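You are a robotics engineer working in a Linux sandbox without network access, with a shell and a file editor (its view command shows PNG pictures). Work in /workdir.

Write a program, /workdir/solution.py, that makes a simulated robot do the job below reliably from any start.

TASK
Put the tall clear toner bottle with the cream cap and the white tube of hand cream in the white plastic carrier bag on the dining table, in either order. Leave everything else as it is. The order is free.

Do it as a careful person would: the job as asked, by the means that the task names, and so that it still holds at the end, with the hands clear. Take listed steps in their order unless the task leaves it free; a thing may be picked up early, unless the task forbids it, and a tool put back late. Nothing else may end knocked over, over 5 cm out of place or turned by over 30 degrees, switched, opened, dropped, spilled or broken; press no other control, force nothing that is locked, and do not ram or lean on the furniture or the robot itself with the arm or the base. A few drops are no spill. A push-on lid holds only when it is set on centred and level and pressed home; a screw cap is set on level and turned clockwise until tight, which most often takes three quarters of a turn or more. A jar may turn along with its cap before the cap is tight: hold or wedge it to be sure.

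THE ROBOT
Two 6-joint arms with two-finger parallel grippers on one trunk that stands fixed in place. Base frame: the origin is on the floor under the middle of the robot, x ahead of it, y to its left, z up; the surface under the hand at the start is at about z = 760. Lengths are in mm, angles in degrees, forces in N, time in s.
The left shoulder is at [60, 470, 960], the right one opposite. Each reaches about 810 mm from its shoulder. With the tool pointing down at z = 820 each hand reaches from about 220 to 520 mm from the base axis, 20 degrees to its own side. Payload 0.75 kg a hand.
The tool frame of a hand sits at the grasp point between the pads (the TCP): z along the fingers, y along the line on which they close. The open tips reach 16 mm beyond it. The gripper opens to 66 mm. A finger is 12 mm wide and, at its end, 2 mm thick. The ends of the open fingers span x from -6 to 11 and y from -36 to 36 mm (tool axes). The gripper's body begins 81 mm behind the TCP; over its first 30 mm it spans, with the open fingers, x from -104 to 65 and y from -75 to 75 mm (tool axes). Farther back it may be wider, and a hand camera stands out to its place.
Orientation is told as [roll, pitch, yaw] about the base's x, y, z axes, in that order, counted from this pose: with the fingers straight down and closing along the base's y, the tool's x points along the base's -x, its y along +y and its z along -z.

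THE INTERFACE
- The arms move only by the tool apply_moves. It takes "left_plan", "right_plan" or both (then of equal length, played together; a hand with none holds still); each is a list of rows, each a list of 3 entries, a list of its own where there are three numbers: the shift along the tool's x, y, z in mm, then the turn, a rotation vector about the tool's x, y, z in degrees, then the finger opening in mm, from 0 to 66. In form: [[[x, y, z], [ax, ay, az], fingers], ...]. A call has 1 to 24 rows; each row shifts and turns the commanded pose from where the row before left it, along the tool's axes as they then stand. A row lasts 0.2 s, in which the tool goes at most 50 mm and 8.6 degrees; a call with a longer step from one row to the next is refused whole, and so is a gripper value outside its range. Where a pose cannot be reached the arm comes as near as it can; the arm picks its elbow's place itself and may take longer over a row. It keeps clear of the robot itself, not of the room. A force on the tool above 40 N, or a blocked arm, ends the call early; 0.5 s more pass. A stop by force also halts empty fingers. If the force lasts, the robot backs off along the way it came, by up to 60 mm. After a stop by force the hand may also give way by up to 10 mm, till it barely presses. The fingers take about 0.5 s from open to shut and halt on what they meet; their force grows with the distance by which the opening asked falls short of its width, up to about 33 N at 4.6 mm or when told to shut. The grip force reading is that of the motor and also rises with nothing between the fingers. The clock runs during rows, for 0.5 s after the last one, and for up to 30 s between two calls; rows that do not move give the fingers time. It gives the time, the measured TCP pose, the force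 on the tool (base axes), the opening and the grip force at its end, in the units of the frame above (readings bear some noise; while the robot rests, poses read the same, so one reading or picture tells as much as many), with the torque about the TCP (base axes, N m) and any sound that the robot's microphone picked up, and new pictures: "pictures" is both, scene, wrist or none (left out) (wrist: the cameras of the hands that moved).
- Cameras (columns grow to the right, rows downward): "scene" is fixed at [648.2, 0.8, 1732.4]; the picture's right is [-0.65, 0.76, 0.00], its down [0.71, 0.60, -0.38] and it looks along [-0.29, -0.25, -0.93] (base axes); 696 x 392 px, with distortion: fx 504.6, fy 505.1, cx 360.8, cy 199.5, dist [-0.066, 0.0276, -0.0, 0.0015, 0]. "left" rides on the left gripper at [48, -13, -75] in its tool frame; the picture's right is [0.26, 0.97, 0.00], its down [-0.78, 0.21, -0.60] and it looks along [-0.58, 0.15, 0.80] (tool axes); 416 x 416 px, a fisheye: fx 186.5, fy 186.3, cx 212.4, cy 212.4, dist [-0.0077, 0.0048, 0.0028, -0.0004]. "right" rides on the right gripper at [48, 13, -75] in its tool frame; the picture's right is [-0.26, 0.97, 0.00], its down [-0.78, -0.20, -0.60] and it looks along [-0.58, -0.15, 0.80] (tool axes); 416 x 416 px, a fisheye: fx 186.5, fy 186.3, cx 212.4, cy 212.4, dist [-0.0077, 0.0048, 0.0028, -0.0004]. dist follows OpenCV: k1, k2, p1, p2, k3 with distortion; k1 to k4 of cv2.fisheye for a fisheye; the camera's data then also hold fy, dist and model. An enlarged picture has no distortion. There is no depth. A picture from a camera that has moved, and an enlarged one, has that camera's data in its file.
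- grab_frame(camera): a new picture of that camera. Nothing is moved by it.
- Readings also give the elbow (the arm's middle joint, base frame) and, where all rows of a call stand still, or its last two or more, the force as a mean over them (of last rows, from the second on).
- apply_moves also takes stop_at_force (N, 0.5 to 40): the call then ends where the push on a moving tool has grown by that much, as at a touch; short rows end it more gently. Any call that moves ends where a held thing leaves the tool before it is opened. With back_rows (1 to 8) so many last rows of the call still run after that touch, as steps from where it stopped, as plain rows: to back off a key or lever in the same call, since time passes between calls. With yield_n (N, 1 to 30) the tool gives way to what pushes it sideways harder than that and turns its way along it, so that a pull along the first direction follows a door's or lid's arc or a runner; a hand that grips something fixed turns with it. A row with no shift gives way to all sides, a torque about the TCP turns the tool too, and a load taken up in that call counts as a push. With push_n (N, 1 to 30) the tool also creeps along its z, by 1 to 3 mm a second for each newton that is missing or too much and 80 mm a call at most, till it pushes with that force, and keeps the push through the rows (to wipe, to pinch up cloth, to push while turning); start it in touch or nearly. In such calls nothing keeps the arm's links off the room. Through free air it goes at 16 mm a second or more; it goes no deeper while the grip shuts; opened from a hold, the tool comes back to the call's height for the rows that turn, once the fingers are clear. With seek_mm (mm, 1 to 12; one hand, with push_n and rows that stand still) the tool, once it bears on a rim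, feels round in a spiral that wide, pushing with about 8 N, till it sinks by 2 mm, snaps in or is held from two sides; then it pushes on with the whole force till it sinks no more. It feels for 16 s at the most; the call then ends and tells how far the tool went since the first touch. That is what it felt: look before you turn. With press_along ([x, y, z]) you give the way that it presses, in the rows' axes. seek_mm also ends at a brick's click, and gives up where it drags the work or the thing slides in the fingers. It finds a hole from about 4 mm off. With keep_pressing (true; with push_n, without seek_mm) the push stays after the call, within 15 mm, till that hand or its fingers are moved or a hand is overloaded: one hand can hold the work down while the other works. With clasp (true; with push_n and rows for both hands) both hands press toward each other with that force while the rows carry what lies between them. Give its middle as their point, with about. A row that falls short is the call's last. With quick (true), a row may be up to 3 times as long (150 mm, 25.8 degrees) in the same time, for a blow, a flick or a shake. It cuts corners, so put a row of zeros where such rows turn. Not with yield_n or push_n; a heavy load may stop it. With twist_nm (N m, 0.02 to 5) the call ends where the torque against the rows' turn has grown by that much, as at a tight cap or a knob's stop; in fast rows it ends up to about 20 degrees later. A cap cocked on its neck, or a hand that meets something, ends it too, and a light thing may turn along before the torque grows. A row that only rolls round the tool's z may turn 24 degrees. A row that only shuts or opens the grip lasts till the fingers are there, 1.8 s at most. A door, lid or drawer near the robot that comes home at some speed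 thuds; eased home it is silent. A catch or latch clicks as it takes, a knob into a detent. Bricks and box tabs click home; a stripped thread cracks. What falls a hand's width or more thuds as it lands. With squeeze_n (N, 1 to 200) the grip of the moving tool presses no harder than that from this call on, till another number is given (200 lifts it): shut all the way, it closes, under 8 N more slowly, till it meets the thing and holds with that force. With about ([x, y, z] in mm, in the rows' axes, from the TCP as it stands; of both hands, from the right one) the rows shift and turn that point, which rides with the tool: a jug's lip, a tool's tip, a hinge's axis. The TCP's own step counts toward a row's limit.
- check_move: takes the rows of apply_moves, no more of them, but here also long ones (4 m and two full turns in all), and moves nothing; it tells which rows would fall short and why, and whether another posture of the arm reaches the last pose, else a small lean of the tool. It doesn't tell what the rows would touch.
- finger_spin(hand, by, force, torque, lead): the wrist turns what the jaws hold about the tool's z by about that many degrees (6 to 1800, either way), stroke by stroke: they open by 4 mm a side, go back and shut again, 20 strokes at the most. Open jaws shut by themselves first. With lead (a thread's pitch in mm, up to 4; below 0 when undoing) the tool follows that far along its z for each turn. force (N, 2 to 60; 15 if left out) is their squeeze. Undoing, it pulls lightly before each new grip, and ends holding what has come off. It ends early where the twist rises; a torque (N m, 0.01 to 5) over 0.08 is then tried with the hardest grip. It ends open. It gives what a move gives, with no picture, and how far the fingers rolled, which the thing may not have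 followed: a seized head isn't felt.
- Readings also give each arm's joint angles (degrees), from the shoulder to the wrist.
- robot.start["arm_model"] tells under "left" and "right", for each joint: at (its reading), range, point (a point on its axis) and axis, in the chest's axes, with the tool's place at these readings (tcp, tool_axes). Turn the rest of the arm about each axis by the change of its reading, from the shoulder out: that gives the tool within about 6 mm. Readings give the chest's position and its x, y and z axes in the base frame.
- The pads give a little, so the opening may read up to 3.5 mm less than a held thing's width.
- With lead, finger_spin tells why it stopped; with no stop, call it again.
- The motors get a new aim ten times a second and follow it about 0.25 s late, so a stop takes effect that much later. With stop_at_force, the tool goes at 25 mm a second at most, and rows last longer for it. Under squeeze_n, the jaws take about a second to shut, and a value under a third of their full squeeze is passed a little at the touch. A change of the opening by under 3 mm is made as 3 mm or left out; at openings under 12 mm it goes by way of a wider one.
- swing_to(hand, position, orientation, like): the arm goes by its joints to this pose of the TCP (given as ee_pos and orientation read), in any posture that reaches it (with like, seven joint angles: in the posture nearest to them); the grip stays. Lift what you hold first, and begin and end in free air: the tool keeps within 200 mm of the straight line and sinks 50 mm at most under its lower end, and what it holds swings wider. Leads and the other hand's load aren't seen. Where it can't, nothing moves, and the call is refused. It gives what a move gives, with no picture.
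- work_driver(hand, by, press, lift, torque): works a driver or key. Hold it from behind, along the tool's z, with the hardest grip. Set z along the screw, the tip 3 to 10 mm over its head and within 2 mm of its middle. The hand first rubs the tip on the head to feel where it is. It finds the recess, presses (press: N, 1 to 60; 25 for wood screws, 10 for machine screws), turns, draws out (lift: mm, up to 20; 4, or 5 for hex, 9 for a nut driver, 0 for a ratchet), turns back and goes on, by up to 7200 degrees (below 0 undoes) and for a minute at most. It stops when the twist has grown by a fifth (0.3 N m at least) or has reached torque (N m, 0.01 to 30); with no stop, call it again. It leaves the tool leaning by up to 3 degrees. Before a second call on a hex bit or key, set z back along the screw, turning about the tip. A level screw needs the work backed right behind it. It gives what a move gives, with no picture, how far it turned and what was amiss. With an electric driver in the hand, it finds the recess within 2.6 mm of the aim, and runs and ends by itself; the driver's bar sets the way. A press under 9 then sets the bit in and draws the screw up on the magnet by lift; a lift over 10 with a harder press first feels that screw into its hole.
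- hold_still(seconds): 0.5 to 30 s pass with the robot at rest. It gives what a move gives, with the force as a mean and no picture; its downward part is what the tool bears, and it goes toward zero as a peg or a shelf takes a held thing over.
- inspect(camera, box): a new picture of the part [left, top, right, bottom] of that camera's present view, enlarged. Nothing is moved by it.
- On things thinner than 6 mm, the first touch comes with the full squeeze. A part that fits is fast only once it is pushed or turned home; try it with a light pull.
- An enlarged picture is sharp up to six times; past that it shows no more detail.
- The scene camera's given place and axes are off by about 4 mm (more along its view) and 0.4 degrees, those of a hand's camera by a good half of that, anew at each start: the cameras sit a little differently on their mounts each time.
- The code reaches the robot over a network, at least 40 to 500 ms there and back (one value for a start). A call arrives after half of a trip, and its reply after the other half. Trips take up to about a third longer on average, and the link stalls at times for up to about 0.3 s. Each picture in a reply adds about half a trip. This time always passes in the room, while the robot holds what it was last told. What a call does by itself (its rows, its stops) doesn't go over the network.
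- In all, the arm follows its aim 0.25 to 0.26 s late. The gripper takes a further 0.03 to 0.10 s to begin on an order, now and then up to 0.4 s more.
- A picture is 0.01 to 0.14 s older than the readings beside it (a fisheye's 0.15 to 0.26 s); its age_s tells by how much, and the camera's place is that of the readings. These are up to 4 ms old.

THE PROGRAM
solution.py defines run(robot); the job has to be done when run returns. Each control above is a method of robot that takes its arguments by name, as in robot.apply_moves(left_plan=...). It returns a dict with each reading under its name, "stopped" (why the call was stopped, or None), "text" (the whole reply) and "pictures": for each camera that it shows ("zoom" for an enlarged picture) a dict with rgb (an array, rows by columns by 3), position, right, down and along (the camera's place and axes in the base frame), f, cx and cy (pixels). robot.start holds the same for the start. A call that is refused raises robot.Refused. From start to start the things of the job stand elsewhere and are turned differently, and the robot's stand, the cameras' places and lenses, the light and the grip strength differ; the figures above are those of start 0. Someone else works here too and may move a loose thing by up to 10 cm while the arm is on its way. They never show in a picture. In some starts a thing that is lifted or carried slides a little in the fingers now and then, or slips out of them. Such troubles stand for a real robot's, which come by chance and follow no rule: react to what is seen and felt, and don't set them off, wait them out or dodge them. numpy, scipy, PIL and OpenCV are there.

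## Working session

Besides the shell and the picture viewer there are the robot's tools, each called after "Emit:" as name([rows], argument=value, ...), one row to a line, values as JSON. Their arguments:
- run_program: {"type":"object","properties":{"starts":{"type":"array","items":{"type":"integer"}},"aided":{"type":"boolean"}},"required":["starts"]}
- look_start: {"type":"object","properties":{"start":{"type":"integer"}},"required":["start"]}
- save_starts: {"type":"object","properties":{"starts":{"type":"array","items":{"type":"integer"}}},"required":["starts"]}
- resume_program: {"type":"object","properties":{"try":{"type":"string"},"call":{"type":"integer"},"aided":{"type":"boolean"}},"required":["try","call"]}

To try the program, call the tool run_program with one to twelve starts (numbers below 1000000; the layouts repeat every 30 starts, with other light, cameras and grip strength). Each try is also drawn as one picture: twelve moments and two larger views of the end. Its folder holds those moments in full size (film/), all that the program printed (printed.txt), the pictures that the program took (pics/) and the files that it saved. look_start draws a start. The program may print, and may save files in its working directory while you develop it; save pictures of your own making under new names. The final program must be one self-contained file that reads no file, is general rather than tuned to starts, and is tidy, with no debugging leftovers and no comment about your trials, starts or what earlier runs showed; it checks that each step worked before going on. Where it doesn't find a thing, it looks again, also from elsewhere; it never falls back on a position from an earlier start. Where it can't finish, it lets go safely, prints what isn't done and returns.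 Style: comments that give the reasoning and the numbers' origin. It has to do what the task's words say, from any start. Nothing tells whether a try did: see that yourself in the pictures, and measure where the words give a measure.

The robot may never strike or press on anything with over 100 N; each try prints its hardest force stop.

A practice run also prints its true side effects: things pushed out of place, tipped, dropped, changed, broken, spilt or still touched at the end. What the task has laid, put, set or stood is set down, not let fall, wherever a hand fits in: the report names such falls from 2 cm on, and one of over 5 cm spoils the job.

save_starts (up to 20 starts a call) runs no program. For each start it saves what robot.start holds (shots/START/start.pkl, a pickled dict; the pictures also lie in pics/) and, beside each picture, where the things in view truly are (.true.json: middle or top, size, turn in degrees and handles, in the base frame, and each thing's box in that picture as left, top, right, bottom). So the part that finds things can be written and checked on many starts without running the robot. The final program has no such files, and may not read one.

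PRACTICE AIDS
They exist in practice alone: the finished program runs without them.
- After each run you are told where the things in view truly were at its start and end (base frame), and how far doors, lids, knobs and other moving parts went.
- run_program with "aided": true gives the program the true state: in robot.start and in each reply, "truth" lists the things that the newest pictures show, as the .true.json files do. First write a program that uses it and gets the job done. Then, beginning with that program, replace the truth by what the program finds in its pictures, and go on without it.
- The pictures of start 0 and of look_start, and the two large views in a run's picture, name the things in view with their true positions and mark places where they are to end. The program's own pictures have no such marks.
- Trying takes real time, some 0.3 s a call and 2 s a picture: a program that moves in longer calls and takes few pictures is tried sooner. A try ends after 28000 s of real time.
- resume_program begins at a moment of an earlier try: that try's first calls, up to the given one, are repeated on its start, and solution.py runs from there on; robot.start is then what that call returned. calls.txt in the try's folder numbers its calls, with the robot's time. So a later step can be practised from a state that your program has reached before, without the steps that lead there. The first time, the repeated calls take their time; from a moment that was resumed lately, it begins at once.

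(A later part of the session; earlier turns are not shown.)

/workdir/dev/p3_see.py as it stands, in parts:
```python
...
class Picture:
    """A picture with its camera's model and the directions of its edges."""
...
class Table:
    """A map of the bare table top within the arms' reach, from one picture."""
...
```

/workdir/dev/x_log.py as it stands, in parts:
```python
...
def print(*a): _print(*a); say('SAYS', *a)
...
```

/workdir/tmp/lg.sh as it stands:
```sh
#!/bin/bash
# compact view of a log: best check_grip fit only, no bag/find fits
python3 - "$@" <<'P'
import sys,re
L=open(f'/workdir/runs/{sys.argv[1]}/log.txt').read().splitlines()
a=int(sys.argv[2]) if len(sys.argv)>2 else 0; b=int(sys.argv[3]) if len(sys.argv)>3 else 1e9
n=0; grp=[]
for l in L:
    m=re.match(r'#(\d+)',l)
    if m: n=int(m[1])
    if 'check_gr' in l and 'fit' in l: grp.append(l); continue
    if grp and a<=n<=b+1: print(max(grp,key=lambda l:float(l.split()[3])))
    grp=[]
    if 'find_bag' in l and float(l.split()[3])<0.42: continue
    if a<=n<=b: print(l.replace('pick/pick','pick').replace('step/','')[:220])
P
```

```bash
cd /workdir; cat > tmp/lq.sh <<'P'
#!/bin/bash
# terser log: no low-scoring search fits, no plain travel
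bash /workdir/tmp/lg.sh "$@" | python3 -c "
import sys
for l in sys.stdin:
    w=l.split()
    if w[0]=='fit' and ('search' in l or 'find' in w[1] or 'sighting' in w[1]) and float(w[3])<0.36: continue
    if w[0]=='fit' and ('find_bag' in l or ('confirm' in l and float(w[3])>0.55)): continue
    if w[0]=='cal': continue
    if 'travel' in l and w[-1][0]=='F': continue
    print(l.rstrip()[:170])
"
P
bash tmp/lq.sh 019_start0 0 330
```

```text
#1 t3 park/travel l11 w66.0 [409 353 1087] d[-124 -301 -42] F17 ton[396 -16 859]t0 han[424 -142 830]t0 pla[644 -297 806]
     fit find_sta/sighting ton 0.83 moved [0 -1 0] err [-6 5 0]
     fit find_sta/sighting han 0.91 moved [-1 3 0] err [-5 5 0]
SURVEY [('ton', '[-246 286 101]'), ('han', '[-219 160 70]')] bag [640 -295 760] yaw 1 todo ['ton', 'han']
PICK right toner bottle [390 -11 760] standing angle 60 h 104 across 84 q [71 45 79 -70 64 116] cost 1.17
     fit take_bea/sight car 0.68 moved [-4 33 9] err [-8 36 9]
     fit take_bea/sight ton 0.50 moved [6 -5 7] err [1 0 7]
     fit approach/sight ton 0.39 moved [-12 -3 -6] err [-18 2 -6]
#19 t31 pick/approach r1 w66.0 [323 0 905] d[-4 1 9] F7
#20 t32 pick/approach r1 w66.0 [327 -4 900] d[-4 4 1] F7
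     fit approach/sight ton 0.41 moved [-1 -1 -1] err [-14 5 0]
#22 t33 pick/approach r2 w66.0 [346 -9 886] d[-21 5 10] F6
     fit approach/sight ton 0.41 moved [2 0 2] err [-12 4 2]
#24 t35 pick/approach r4 w66.0 [385 -15 861] d[-42 9 20] F19
#25 t35 pick/approach r1 w66.0 [386 -12 861] d[-2 0 -1] F9
#26 t36 pick/approach r1 w66.0 [386 -13 862] d[-1 4 3] F12
#27 t37 pick/approach r1 w66.0 [386 -12 863] d[-1 4 5] F13
#28 t38 bag_it/pick r3 w44.9 [386 -13 864] d[-1 5 9] F12 ton[396 -15 859]t0
#29 t40 pick/withdraw r3 w44.9 [386 -14 884] d[0 5 -12] F10 ton[396 -16 880]t2
#30 t40 pick/withdraw r2 w44.9 [387 -11 909] d[-2 3 4] F14 ton[396 -13 904]t0
     fit pick/check_gr ton 0.41 moved [1 1 5] s 105 off [-1 0 1] ang 29 err [-8 2 -2]
INJECTED drop toner bottle
#32 t50 lay_in_b/carry_to r11 w19.8 [432 -50 1054] d[-44 33 -120] F11 ton[400 -37 987]t6
     fit carry_to/check_gr ton 0.19 moved [-8 -1 2] s 100 off [-4 -1 6] ang 35 err [39 -15 66]
SAYS Looking again, because the toner bottle has slipped in the fingers.
     fit recover/check_gr ton 0.20 moved [-8 1 1] s 100 off [-8 0 10] ang 38 err [43 -15 65]
#35 t55 stand/carry_to r11 w19.5 [433 64 937] d[-8 -113 133] F4 ton[406 43 871]t5
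#36 t56 stand/carry_to r1 w19.5 [430 72 926] d[3 -8 10] F5 ton[404 50 860]t4
     fit carry_to/check_gr ton 0.14 moved [13 1 -6] s 172 off [-4 2 6] ang 32 err [27 23 -7]
#38 t58 stand/set_down r2 w19.5 [433 76 922] d[-2 -5 2] F24 ton[403 52 860]t2
#39 t59 stand/set_down r4 w19.5 [438 82 924] d[-7 -2 -1] F20 ton[405 55 860]t4
#40 t60 stand/set_down r4 w19.1 [440 85 924] d[-8 -3 -35] F35 ton[406 56 860]t5
#41 t61 stand/set_down r1 w19.1 [440 85 924] d[-15 -9 -70] F36 ton[407 56 860]t5
#42 t62 set_down/lower_an r1 w19.5 [441 84 925] d[-17 -10 -76] F24 ton[406 56 860]t5 stopped in row 1 (right hand): the force on the tool passed its limit at 40 N (the re
SAYS Looking again, because the right arm stopped in row 1 (right hand): the force on the tool passed its limit at 40 N (the readings are from after the stop); the comman
     fit recover/check_gr ton 0.18 moved [2 2 5] s 174 off [-7 1 8] ang 42 err [46 36 -9]
#44 t66 stand/carry_to r11 w19.1 [415 57 996] d[30 19 -76] F30 ton[380 11 944]t19
#45 t69 stand/carry_to r11 w19.1 [393 67 1001] d[24 -18 7] F29 ton[374 6 958]t25
     fit carry_to/check_gr ton 0.18 moved [-18 2 4] s 176 off [-10 2 3] ang 71 err [26 87 -29]
#47 t71 stand/set_down r6 w19.1 [400 67 990] d[1 2 8] F10 ton[377 -10 953]t37
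#48 t73 stand/set_down r4 w19.1 [400 70 942] d[1 -2 50] F35 ton[386 -3 915]t37 stopped in row 4 (right hand): the force on the tool passed its limit at 40 N (the readings
#49 t74 set_down/lower_an r1 w19.1 [400 70 933] d[0 0 9] F5 ton[386 -2 907]t38
#50 t74 set_down/lower_an r1 w19.1 [401 70 925] d[0 -1 12] F20 ton[386 -2 899]t38
#51 t75 set_down/lower_an r1 w19.1 [399 71 918] d[-1 -1 15] F22 ton[386 -2 892]t38
#52 t76 set_down/lower_an r1 w19.1 [399 70 907] d[0 0 20] F29 ton[386 -3 882]t39
#53 t77 set_down/lower_an r1 w19.1 [399 71 904] d[0 -1 19] F28 ton[386 -2 878]t39
#54 t78 set_down/lower_an r1 w19.1 [399 70 895] d[0 0 22] F30 ton[386 -3 871]t39
#55 t78 set_down/lower_an r1 w19.1 [399 71 891] d[0 0 20] F30 ton[386 -3 867]t39
#56 t79 set_down/lower_an r1 w19.1 [398 71 885] d[0 0 22] F30 ton[386 -3 861]t39
#57 t80 set_down/lower_an r1 w19.1 [398 70 878] d[0 0 24] F32 ton[386 -3 854]t39
#58 t81 set_down/lower_an r1 w19.1 [398 71 876] d[0 -1 21] F28 ton[386 -3 851]t39
#59 t81 set_down/lower_an r1 w19.1 [398 71 873] d[0 0 19] F35 ton[386 -3 849]t39
#60 t82 set_down/lower_an r1 w19.1 [398 72 873] d[0 -2 14] F34 ton[386 -2 848]t39
#61 t84 lower_an/let_go r3 w65.3 [397 71 868] d[0 0 15] F28 ton[528 -21 784]t90 heard: thud
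#62 t85 let_go/withdraw r4 w65.3 [393 60 909] d[6 9 -27] F21 ton[683 -44 567]t119 pla[644 -297 805]
#63 t86 let_go/withdraw r4 w65.3 [385 47 962] d[8 12 -31] F32 ton[999 -415 25]t90 heard: thud, thud, thud
#64 t89 park/travel r11 w65.3 [369 -143 1131] d[22 185 -149] F22 ton[951 -472 24]t90
     fit find_sta/sighting han 0.92 moved [-1 3 0] err [-5 5 0]
     fit find_sta/sighting ton 0.37 moved [0 -2 0] err [-325 390 835]
     fit find_sta/sighting ton 0.44 moved [7 -2 0] err [-293 569 835]
     fit find_sta/sighting ton 0.45 moved [-2 1 0] err [-422 392 835]
     fit find_sta/sighting ton 0.39 moved [0 1 0] err [-370 312 835]
     fit find_sta/sighting ton 0.36 moved [-3 7 0] err [-479 478 835]
     fit find_sta/sighting ton 0.42 moved [11 -9 0] err [-335 582 835]
     fit search/find_in_ ton 0.36 moved [-1 0 -1] err [-266 296 758]
SURVEY [('han', '[-218 161 70]')] bag [640 -295 760] yaw 1 todo ['ton', 'han']
PICK right hand cream tube [419 -137 760] standing angle 60 h 57 across 26 q [43 29 127 0 -37 0] cost 0.00
     fit take_bea/sight han 0.75 moved [0 -2 -1] err [-5 3 -1]
     fit approach/sight han 0.68 moved [-8 -5 1] err [-13 0 1]
#107 t148 pick/approach r2 w65.3 [367 -185 850] d[-1 -3 12] F13
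#108 t149 pick/approach r1 w65.3 [369 -181 852] d[-2 -3 -4] F13
     fit approach/sight han 0.71 moved [0 0 2] err [-11 0 3]
#110 t150 pick/approach r2 w65.3 [386 -165 844] d[-16 -15 7] F14
     fit approach/sight han 0.74 moved [1 0 -2] err [-10 1 1]
#112 t152 pick/approach r4 w65.3 [417 -139 817] d[-30 -25 23] F14
#113 t154 bag_it/pick r3 w41.2 [417 -138 818] d[0 -1 -3] F11 han[423 -141 831]t1
#114 t155 pick/withdraw r3 w41.2 [414 -139 843] d[3 -3 -29] F18 han[421 -140 855]t2
#115 t156 pick/withdraw r1 w41.2 [413 -139 857] d[1 -1 -2] F19 han[419 -141 869]t1
     fit pick/check_gr han 0.63 moved [-1 1 -3] s 55 off [3 1 -6] ang 30 err [-11 -2 3]
INJECTED drop hand cream tube
#117 t166 lay_in_b/carry_to r12 w0.0 [472 -160 968] d[-45 6 -99] F15 han[377 -151 773]t99
     fit carry_to/check_gr han 0.20 moved [2 0 0] s 59 off [4 2 -8] ang 26 err [92 -13 207]
SAYS Looking again, because the hand cream tube is not in the fingers.
     fit find_sta/sighting han 0.46 moved [0 -2 0] err [23 49 57]
     fit find_sta/sighting han 0.36 moved [8 -6 0] err [356 -320 57]
     fit find_str/sighting han 0.46 moved [0 -2 0] err [23 49 57]
     fit find_str/sighting han 0.78 moved [1 2 0] err [-6 4 0]
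     fit find_str/sighting han 0.61 moved [-4 -9 0] err [4 22 0]
     fit find_str/sighting han 0.42 moved [1 2 0] err [-16 3 12]
     fit find_str/sighting han 0.41 moved [-2 1 0] err [-4 6 0]
     fit find_sta/sighting ton 0.40 moved [2 -1 0] err [-129 275 835]
     fit find_sta/sighting ton 0.45 moved [0 0 0] err [-320 586 835]
     fit find_sta/sighting ton 0.48 moved [1 2 0] err [-295 569 835]
     fit find_sta/sighting ton 0.44 moved [-1 0 0] err [-416 382 835]
     fit find_sta/sighting ton 0.40 moved [0 0 0] err [-326 316 835]
     fit find_sta/sighting ton 0.38 moved [-1 4 0] err [-381 330 835]
     fit find_sta/sighting ton 0.37 moved [0 -1 0] err [-485 490 835]
     fit find_sta/sighting ton 0.40 moved [7 -6 0] err [-338 585 835]
     fit find_str/sighting ton 0.41 moved [1 3 0] err [-530 365 759]
     fit find_str/sighting ton 0.38 moved [1 6 0] err [-554 272 759]
     fit find_str/sighting ton 0.42 moved [-1 -1 0] err [-632 361 759]
     fit find_str/sighting ton 0.40 moved [-2 2 0] err [-643 343 759]
     fit find_str/sighting ton 0.39 moved [1 -5 0] err [-629 361 759]
SURVEY [('han', '[-266 151 13]'), ('ton', '[-318 189 24]')] bag [639 -295 760] yaw 1 todo ['ton', 'han']
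SAYS Looking again, because no hand has a clear grip on the toner bottle.
     fit find_sta/sighting han 0.46 moved [0 -2 0] err [23 49 57]
     fit find_sta/sighting han 0.38 moved [3 -1 0] err [356 -320 57]
     fit find_sta/sighting han 0.36 moved [-4 -1 0] err [44 -5 57]
     fit find_str/sighting han 0.46 moved [0 -2 0] err [23 49 57]
     fit find_str/sighting han 0.78 moved [1 2 0] err [-6 4 0]
     fit find_str/sighting han 0.62 moved [-5 -9 0] err [4 22 0]
     fit find_str/sighting han 0.42 moved [-6 1 0] err [-4 6 0]
     fit find_str/sighting han 0.41 moved [6 7 0] err [-16 3 12]
     fit find_sta/sighting ton 0.40 moved [0 0 0] err [-130 276 835]
     fit find_str/sighting ton 0.42 moved [-18 6 0] err [-563 353 759]
SURVEY [('han', '[-266 151 13]'), ('ton', '[-250 180 24]')] bag [639 -295 760] yaw 1 todo ['ton', 'han']
SAYS Looking again, because no hand has a clear grip on the toner bottle.
     fit find_sta/sighting han 0.45 moved [0 -2 0] err [23 49 57]
     fit find_sta/sighting han 0.38 moved [3 -1 0] err [356 -320 57]
     fit find_str/sighting han 0.46 moved [0 -2 0] err [23 49 57]
     fit find_str/sighting han 0.79 moved [1 2 0] err [-6 4 0]
     fit find_str/sighting han 0.60 moved [-4 -9 0] err [4 22 0]
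     fit find_str/sighting han 0.42 moved [1 3 0] err [-16 3 12]
     fit find_str/sighting han 0.43 moved [-2 0 0] err [-4 6 0]
     fit find_sta/sighting ton 0.40 moved [1 1 0] err [-129 277 835]
     fit find_str/sighting ton 0.40 moved [-20 10 0] err [-560 352 759]
     fit find_sta/sighting ton 0.44 moved [1 0 0] err [-320 586 835]
     fit find_sta/sighting ton 0.47 moved [6 0 0] err [-294 567 835]
     fit find_sta/sighting ton 0.45 moved [0 -1 0] err [-420 391 835]
     fit find_sta/sighting ton 0.39 moved [-3 6 0] err [-394 348 835]
     fit find_sta/sighting ton 0.38 moved [-4 2 0] err [-324 313 835]
     fit find_sta/sighting ton 0.37 moved [1 -1 0] err [-479 481 835]
     fit find_str/sighting ton 0.41 moved [1 0 0] err [-524 366 759]
     fit find_str/sighting ton 0.41 moved [-3 0 0] err [-649 346 759]
     fit find_str/sighting ton 0.40 moved [-1 2 0] err [-551 268 759]
     fit find_str/sighting ton 0.43 moved [1 1 0] err [-629 357 759]
     fit find_str/sighting ton 0.38 moved [-1 -1 0] err [-606 255 759]
     fit find_str/sighting ton 0.42 moved [-1 -3 0] err [-546 293 759]
SURVEY [('han', '[-267 151 13]'), ('ton', '[-316 185 24]')] bag [640 -295 760] yaw 1 todo ['ton', 'han']
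SAYS Looking again, because no hand has a clear grip on the toner bottle.
     fit find_sta/sighting han 0.45 moved [0 -2 0] err [23 49 57]
     fit find_sta/sighting han 0.37 moved [3 -1 0] err [356 -320 57]
     fit find_sta/sighting han 0.36 moved [-3 -1 0] err [45 -5 57]
     fit find_str/sighting han 0.46 moved [0 -2 0] err [23 49 57]
     fit find_str/sighting han 0.78 moved [1 2 0] err [-6 4 0]
     fit find_str/sighting han 0.60 moved [-4 -9 0] err [4 22 0]
     fit find_str/sighting han 0.41 moved [-6 1 0] err [-3 6 0]
     fit find_str/sighting han 0.41 moved [6 7 0] err [-16 3 12]
     fit find_sta/sighting ton 0.41 moved [2 0 0] err [-129 281 835]
     fit find_sta/sighting ton 0.45 moved [0 1 0] err [-315 587 835]
     fit find_sta/sighting ton 0.45 moved [7 -1 0] err [-288 566 835]
     fit find_sta/sighting ton 0.44 moved [-3 3 0] err [-419 379 835]
     fit find_sta/sighting ton 0.40 moved [0 2 0] err [-395 343 835]
     fit find_sta/sighting ton 0.36 moved [1 0 0] err [-484 481 835]
     fit find_str/sighting ton 0.42 moved [-2 0 0] err [-648 346 759]
     fit find_str/sighting ton 0.44 moved [1 3 0] err [-554 434 759]
     fit find_str/sighting ton 0.40 moved [-1 5 0] err [-552 272 759]
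     fit find_str/sighting ton 0.40 moved [0 2 0] err [-530 348 759]
     fit find_str/sighting ton 0.43 moved [-2 1 0] err [-628 357 759]
     fit find_str/sighting ton 0.41 moved [5 2 0] err [-550 433 759]
SURVEY [('han', '[-266 151 13]'), ('ton', '[-240 261 24]')] bag [640 -295 760] yaw 1 todo ['ton', 'han']
PICK right toner bottle [332 -115 784] LYING angle 87 h 106 across 0 q [52 55 55 0 73 2] cost 1.60
#309 t335 bag_it/pick r3 w65.3 [301 -562 1089] d[1 3 10] F4
     fit take_bea/confirm_ ton 0.07 moved [-5 0 0] err [-559 434 759]
     fit take_bea/confirm_ ton 0.34 moved [-3 -72 0] err [-558 362 759]
     fit take_bea/sight ton 0.34 moved [-10 -79 6] err [-564 355 765]
     fit approach/confirm_ ton 0.10 moved [-6 -1 0] err [-560 433 759]
     fit approach/confirm_ ton 0.33 moved [-4 -73 0] err [-558 361 759]
     fit approach/sight ton 0.15 moved [17 -28 -2] err [-537 406 756]
SAYS Looking again, because the right hand does not see the toner bottle where it was.
     fit find_sta/sighting han 0.45 moved [0 -2 0] err [23 49 57]
     fit find_sta/sighting han 0.38 moved [3 -1 0] err [356 -320 57]
     fit find_sta/sighting han 0.36 moved [-3 0 0] err [45 -4 57]
     fit find_str/sighting han 0.46 moved [0 -2 0] err [23 49 57]
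     fit find_str/sighting han 0.38 moved [1 2 0] err [4 18 57]
     fit find_str/sighting han 0.78 moved [1 2 0] err [-6 4 0]
     fit find_str/sighting han 0.60 moved [-4 -9 0] err [4 22 0]
     fit find_str/sighting han 0.42 moved [0 1 0] err [-17 2 12]
     fit find_str/sighting han 0.42 moved [-2 0 0] err [-4 6 0]
```

View /workdir/runs/019_start0/film.png

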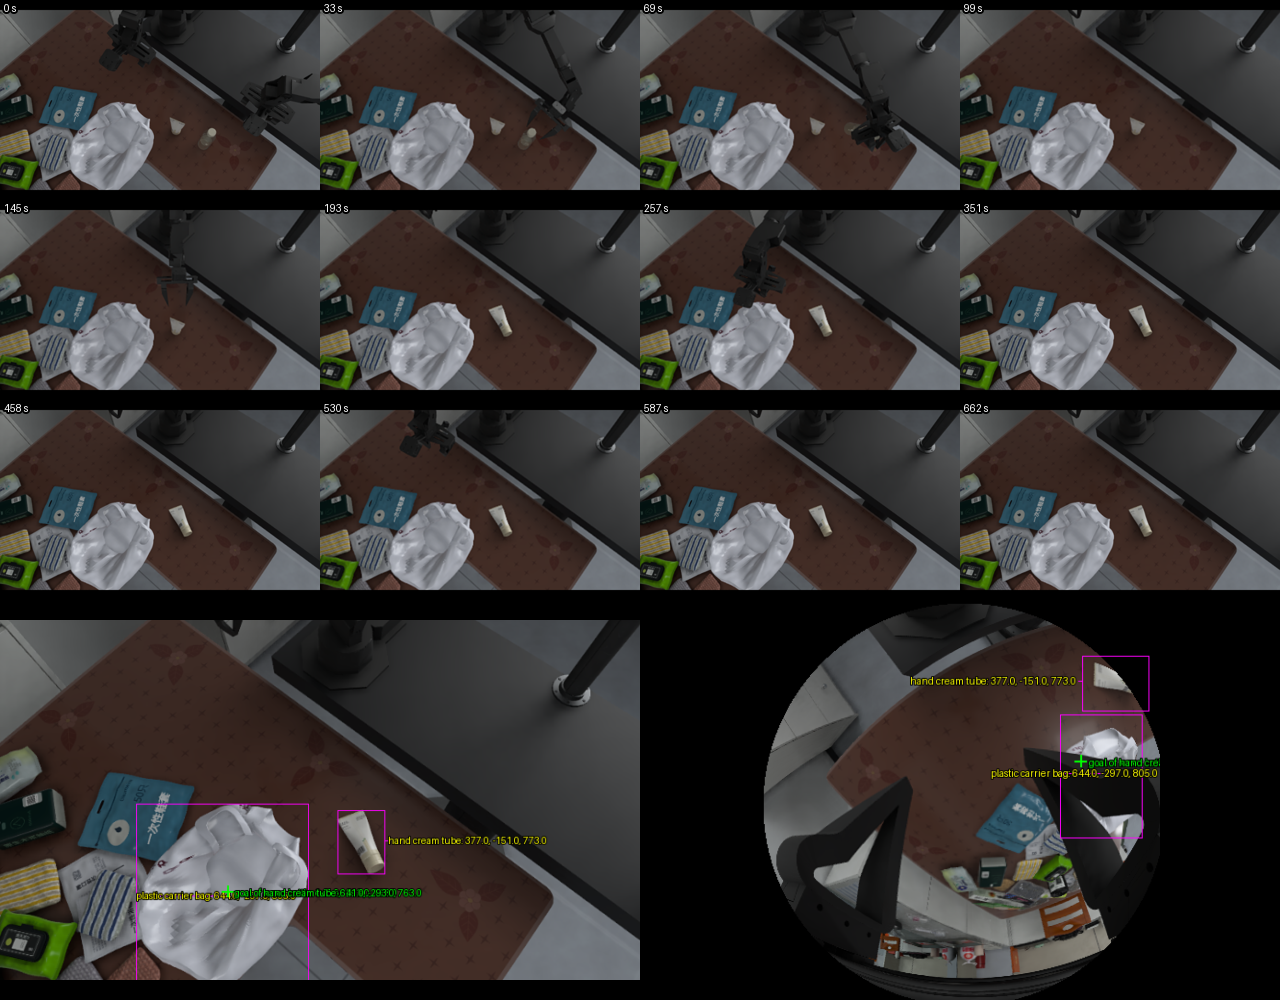

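```bash
cd /workdir; bash tmp/lq.sh 019_start5 25 125 | grep -v "lower_an r1"; echo; grep "SURVEY\|PICK\|SAYS\|INJ" runs/019_start9/log.txt | cut -c1-170
```

```text
#25 t43 bag_it/pick r3 w44.2 [398 -82 862] d[1 1 -3] F11 ton[402 -84 859]t0
#26 t44 pick/withdraw r3 w44.1 [397 -88 878] d[2 6 -19] F15 ton[400 -89 875]t2
#27 t46 pick/withdraw r2 w44.1 [398 -84 903] d[1 1 -4] F13 ton[401 -86 901]t1
     fit pick/check_gr ton 0.38 moved [-1 1 0] s 103 off [2 1 -3] ang 32 err [-6 0 -2]
INJECTED drop toner bottle
#29 t57 lay_in_b/carry_to r11 w0.0 [450 -101 1013] d[-48 20 -90] F15 ton[330 -57 784]t90
     fit carry_to/check_gr ton 0.09 moved [-1 -1 -14] s 97 off [6 0 -14] ang 23 err [110 -52 237]
SAYS Looking again, because the toner bottle is not in the fingers.
     fit find_sta/sighting han 0.87 moved [1 0 0] err [-4 -1 0]
     fit find_str/sighting ton 0.77 moved [4 1 0] err [-5 -1 0]
     fit find_str/sighting ton 0.46 moved [0 2 0] err [-5 0 0]
     fit find_str/sighting ton 0.42 moved [-3 -12 0] err [17 46 0]
     fit find_str/sighting ton 0.46 moved [-11 2 0] err [-6 0 0]
SURVEY [('han', '[-199 337 70]'), ('ton', '[-312 194 24]')] bag [637 -251 760] yaw 0 todo ['ton', 'han']
PICK right toner bottle [368 32 784] LYING angle 75 h 99 across 10 q [52 35 96 21 38 154] cost 0.35
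#53 t83 bag_it/pick r3 w65.8 [299 -561 1096] d[-4 2 4] F7
     fit take_bea/sight ton 0.77 moved [-1 -6 0] err [-6 -6 0]
     fit approach/confirm_ ton 0.49 moved [0 0 0] err [-6 -1 0]
     fit approach/confirm_ ton 0.50 moved [0 0 0] err [-6 -1 0]
     fit approach/sight ton 0.79 moved [5 4 3] err [-1 3 3]
#64 t105 pick/approach r2 w65.8 [329 -82 851] d[-4 -5 20] F15
#65 t106 pick/approach r1 w65.8 [331 -76 855] d[-3 -2 -7] F14
     fit approach/sight ton 0.77 moved [0 0 0] err [-3 2 3]
#67 t108 pick/approach r2 w65.8 [328 -69 834] d[0 -4 18] F15
     fit approach/sight ton 0.72 moved [-1 -1 -1] err [-3 1 2]
#69 t110 pick/approach r4 w65.8 [326 -55 788] d[0 -11 42] F15
#70 t112 bag_it/pick r3 w44.1 [327 -55 787] d[-2 2 -3] F17 ton[329 -56 784]t90
#71 t113 pick/withdraw r3 w44.1 [320 -60 805] d[4 8 -21] F12 ton[323 -62 801]t89
#72 t114 pick/withdraw r2 w44.1 [327 -54 828] d[-3 0 -2] F12 ton[329 -56 824]t90
     fit pick/check_gr ton 0.62 moved [0 0 1] s 99 off [-1 0 2] ang 14 err [-4 1 1]
#74 t119 lay_in_b/carry_to r11 w44.1 [465 -161 934] d[-134 112 -85] F12 ton[470 -164 931]t77
#75 t122 lay_in_b/carry_to r11 w44.1 [601 -307 974] d[-134 147 -26] F26 ton[608 -311 973]t51
     fit carry_to/check_gr ton 0.38 moved [1 0 3] s 100 off [-1 0 4] ang 16 err [-6 3 -3]
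     fit lay_in_b/confirm_ car 0.43 moved [1 0 0] err [-6 -2 0]
     fit lay_in_b/confirm_ car 0.43 moved [1 1 0] err [-6 -2 0]
#78 t125 bag_it/lay_in_b r1 w44.1 [607 -310 976] d[-2 0 0] F4 ton[614 -314 974]t51
#79 t127 bag_it/lay_in_b r7 w44.1 [606 -302 879] d[3 -9 99] F6 ton[612 -306 878]t51 pla[644 -248 805]
#80 t128 bag_it/lay_in_b r1 w44.1 [603 -300 871] d[1 -2 4] F4 ton[610 -304 871]t51
#81 t130 bag_it/lay_in_b r3 w44.1 [593 -270 848] d[8 -31 20] F23 ton[600 -273 846]t60
#82 t131 bag_it/lay_in_b r1 w44.1 [597 -264 852] d[-2 -3 -4] F17 ton[604 -267 850]t62
#83 t132 bag_it/lay_in_b r3 w44.1 [591 -237 836] d[7 -27 16] F19 ton[597 -240 834]t69
#84 t134 bag_it/lay_in_b r3 w44.1 [590 -214 824] d[2 -20 12] F4 ton[596 -217 820]t77 pla[644 -247 805]
#85 t135 bag_it/lay_in_b r1 w44.1 [589 -218 819] d[1 2 1] F5 ton[595 -220 815]t78
#86 t136 bag_it/lay_in_b r4 w44.1 [589 -222 795] d[-2 2 20] F6 ton[595 -224 791]t90 pla[644 -247 803]
#87 t138 lay_in_b/let_go r3 w58.0 [589 -223 794] d[-1 -2 -5] F5 ton[600 -224 784]t90 pla[641 -244 801]
#88 t139 let_go/withdraw r2 w58.0 [584 -227 792] d[4 3 -2] F25 ton[595 -226 784]t90 pla[640 -244 801]
#89 t141 let_go/withdraw r2 w58.0 [586 -224 815] d[1 -1 -1] F11 ton[596 -226 784]t90 pla[640 -244 800]
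#90 t142 let_go/withdraw r3 w58.0 [585 -231 847] d[6 8 -9] F25
#91 t144 let_go/withdraw r4 w58.0 [574 -254 900] d[12 19 -34] F24
     fit search/find_in_ ton 0.46 moved [-1 -2 1] err [-12 26 1]
     fit search/find_in_ ton 0.42 moved [2 1 -1] err [0 -42 -1]
     fit search/find_in_ ton 0.40 moved [4 4 0] err [2 -39 0]
     fit search/find_in_ ton 0.43 moved [3 -2 -1] err [-13 26 -1]
     fit find_sta/sighting han 0.88 moved [1 -1 0] err [-4 -2 0]
SURVEY [('ton', '[-42 43 25]'), ('han', '[-196 326 70]')] bag [626 -245 760] yaw -1 todo ['han']
PICK right hand cream tube [436 84 760] standing angle 70 h 57 across 87 q [55 53 82 0 -24 0] cost 0.08
#99 t163 bag_it/pick r3 w66.0 [297 -562 1097] d[-4 2 4] F3
     fit take_bea/sight han 0.53 moved [-13 -4 -17] err [-16 -5 -17]
     fit approach/sight han 0.59 moved [0 1 0] err [-4 -1 0]
#108 t177 pick/approach r2 w66.0 [398 33 841] d[-8 -16 7] F15
     fit approach/sight han 0.63 moved [0 1 0] err [-4 -1 0]
#110 t179 pick/approach r2 w66.0 [411 53 831] d[-14 -17 6] F16
     fit approach/sight han 0.62 moved [0 -1 0] err [-4 -2 -1]
#112 t182 pick/approach r3 w66.0 [436 88 816] d[-24 -32 12] F19
#113 t184 bag_it/pick r3 w32.1 [438 88 816] d[-1 0 -3] F13 han[439 87 830]t0
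#114 t185 pick/withdraw r3 w32.1 [434 83 828] d[3 6 -15] F23 han[435 81 842]t1
#115 t186 pick/withdraw r2 w32.1 [436 86 852] d[0 0 1] F13 han[437 84 866]t1
     fit pick/check_gr han 0.48 moved [-2 0 -2] s 55 off [3 0 -7] ang 19 err [-6 -4 1]
INJECTED drop hand cream tube
#117 t198 lay_in_b/carry_to r11 w22.5 [488 12 904] d[-48 76 -23] F10 han[491 20 878]t28
     fit carry_to/check_gr han 0.44 moved [-3 1 17] s 100 off [-2 1 4] ang 28 err [-12 -2 -3]
SAYS Looking again, because the hand cream tube has slipped in the fingers.
     fit recover/check_gr han 0.48 moved [-2 0 0] s 98 off [-3 1 5] ang 27 err [-11 -2 -4]
#120 t204 stand/carry_to r12 w22.5 [442 -7 899] d[48 22 35] F21 han[451 1 873]t11
     fit carry_to/check_gr han 0.42 moved [-13 0 11] s 97 off [-10 2 13] ang 37 err [1 8 -1]
#122 t207 stand/set_down r3 w22.5 [429 -14 882] d[10 10 38] F17 han[438 -8 857]t16

SURVEY [('ton', '[-208 273 101]'), ('han', '[-231 394 70]')] bag [643 -240 760] yaw 2 todo ['ton', 'han']
PICK right toner bottle [428 27 760] standing angle 75 h 99 across 36 q [54 41 101 0 -37 0] cost 0.00
SAYS Looking again, because the toner bottle has slipped in the fingers.
SURVEY [('ton', '[-205 282 101]'), ('han', '[-233 392 70]')] bag [643 -239 760] yaw 1 todo ['ton', 'han']
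PICK right toner bottle [432 37 760] standing angle 75 h 99 across 36 q [54 43 97 0 -35 0] cost 0.00
INJECTED drop toner bottle
SAYS Looking again, because the toner bottle is not in the fingers.
SURVEY [('han', '[-242 430 70]'), ('ton', '[-197 396 24]')] bag [643 -239 760] yaw 2 todo ['ton', 'han']
PICK left hand cream tube [387 182 760] standing angle 30 h 72 across 85 q [-33 18 119 -46 25 77] cost 1.68
SAYS Looking again, because the hand cream tube has slipped in the fingers.
SURVEY [('han', '[-235 430 70]'), ('ton', '[-193 395 24]')] bag [644 -239 760] yaw 2 todo ['ton', 'han']
PICK left hand cream tube [390 180 760] standing angle 30 h 72 across 86 q [-34 20 117 -44 26 75] cost 1.63
SAYS Looking again, because the hand cream tube has slipped in the fingers.
SURVEY [('han', '[-243 415 70]'), ('ton', '[-185 354 24]')] bag [643 -239 760] yaw 2 todo ['ton', 'han']
PICK left hand cream tube [389 169 760] standing angle 60 h 57 across 65 q [-34 27 133 31 -42 -12] cost 0.69
INJECTED drop hand cream tube
SAYS Looking again, because the left arm stopped in row 12 (left hand): the held thing left the tool; the commanded pose is now the measured one.
SAYS Looking again, because the hand cream tube is not in the fingers.
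SURVEY [('han', '[-230 424 70]'), ('ton', '[-165 314 24]')] bag [643 -239 760] yaw 2 todo ['ton', 'han']
PICK left hand cream tube [398 176 760] standing angle 70 h 57 across 9 q [-19 53 81 -61 91 138] cost 1.01
SURVEY [('han', '[-353 289 70]'), ('ton', '[-166 313 24]')] bag [643 -239 760] yaw 2 todo ['ton', 'han']
PICK left toner bottle [374 28 784] LYING angle 87 h 106 across 10 q [-42 53 59 -8 61 -62] cost 0.38
SURVEY [('ton', '[-156 206 101]'), ('han', '[-355 286 70]')] bag [643 -239 760] yaw 2 todo ['ton', 'han']
PICK right toner bottle [482 -38 760] standing angle 75 h 99 across 60 q [52 41 101 33 -41 -20] cost 0.84
SURVEY [('ton', '[-35 20 24]'), ('han', '[-362 248 70]')] bag [626 -234 760] yaw -4 todo ['han']
PICK right hand cream tube [281 36 760] standing angle 60 h 56 across 29 q [48 56 66 63 77 -120] cost 1.11
SURVEY [('ton', '[-13 29 26]'), ('han', '[-81 9 15]')] bag [631 -233 760] yaw -4 todo []
SAYS The toner bottle is in the bag.
SAYS The hand cream tube is in the bag.
```

```bash
cd /workdir; cat > tmp/t6.py <<'P'
exec(open('/workdir/tmp/lib.py').read())
out=[]
for f in sorted(glob.glob('runs/01[4-9]_start*/log.pkl')):
    L=pickle.load(open(f,'rb'))
    fs=[x for x in L['fits'] if x[0][-1] in('find_bag','refined') or 'find_bag' in x[0]]
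    if not fs: continue
    d=fs[0][2]; T=fs[0][8]; p=Picture(d,.7); tb=Table(p); cov=tb.cells[~tb.bare]
    found=[x for x in L['fits'] if x[0][-1] in('find_on_table','sightings') and x[6]>0.6][:2]
    out.append(f"{f[5:-8]} "+' '.join('%s %.2f %.0f'%(x[1][:3],x[6],np.linalg.norm(cov-x[7][:3,3],axis=1).min()) for x in found))
print('\n'.join(out))
P
python3 tmp/t6.py
```

```text
014_start15 
014_start17 
014_start20 
014_start7 
015_start11 
015_start15 
015_start17 
015_start20 
015_start4 
015_start7 
017_start16 
017_start19 
017_start2 
017_start21 
017_start25 
017_start26 
017_start27 
017_start28 
017_start3 
017_start4 
017_start7 
017_start9 
018_start16 ton 0.67 1 han 0.77 2
018_start2 ton 0.74 2 han 0.73 1
018_start25 ton 0.76 2 han 0.83 3
018_start4 ton 0.81 3 han 0.79 1
018_start7 ton 0.74 1 han 0.77 2
018_start9 ton 0.77 3 han 0.69 2
019_start0 ton 0.83 1 han 0.91 2
019_start5 ton 0.82 2 han 0.88 2
019_start9 ton 0.77 3 han 0.69 2
```

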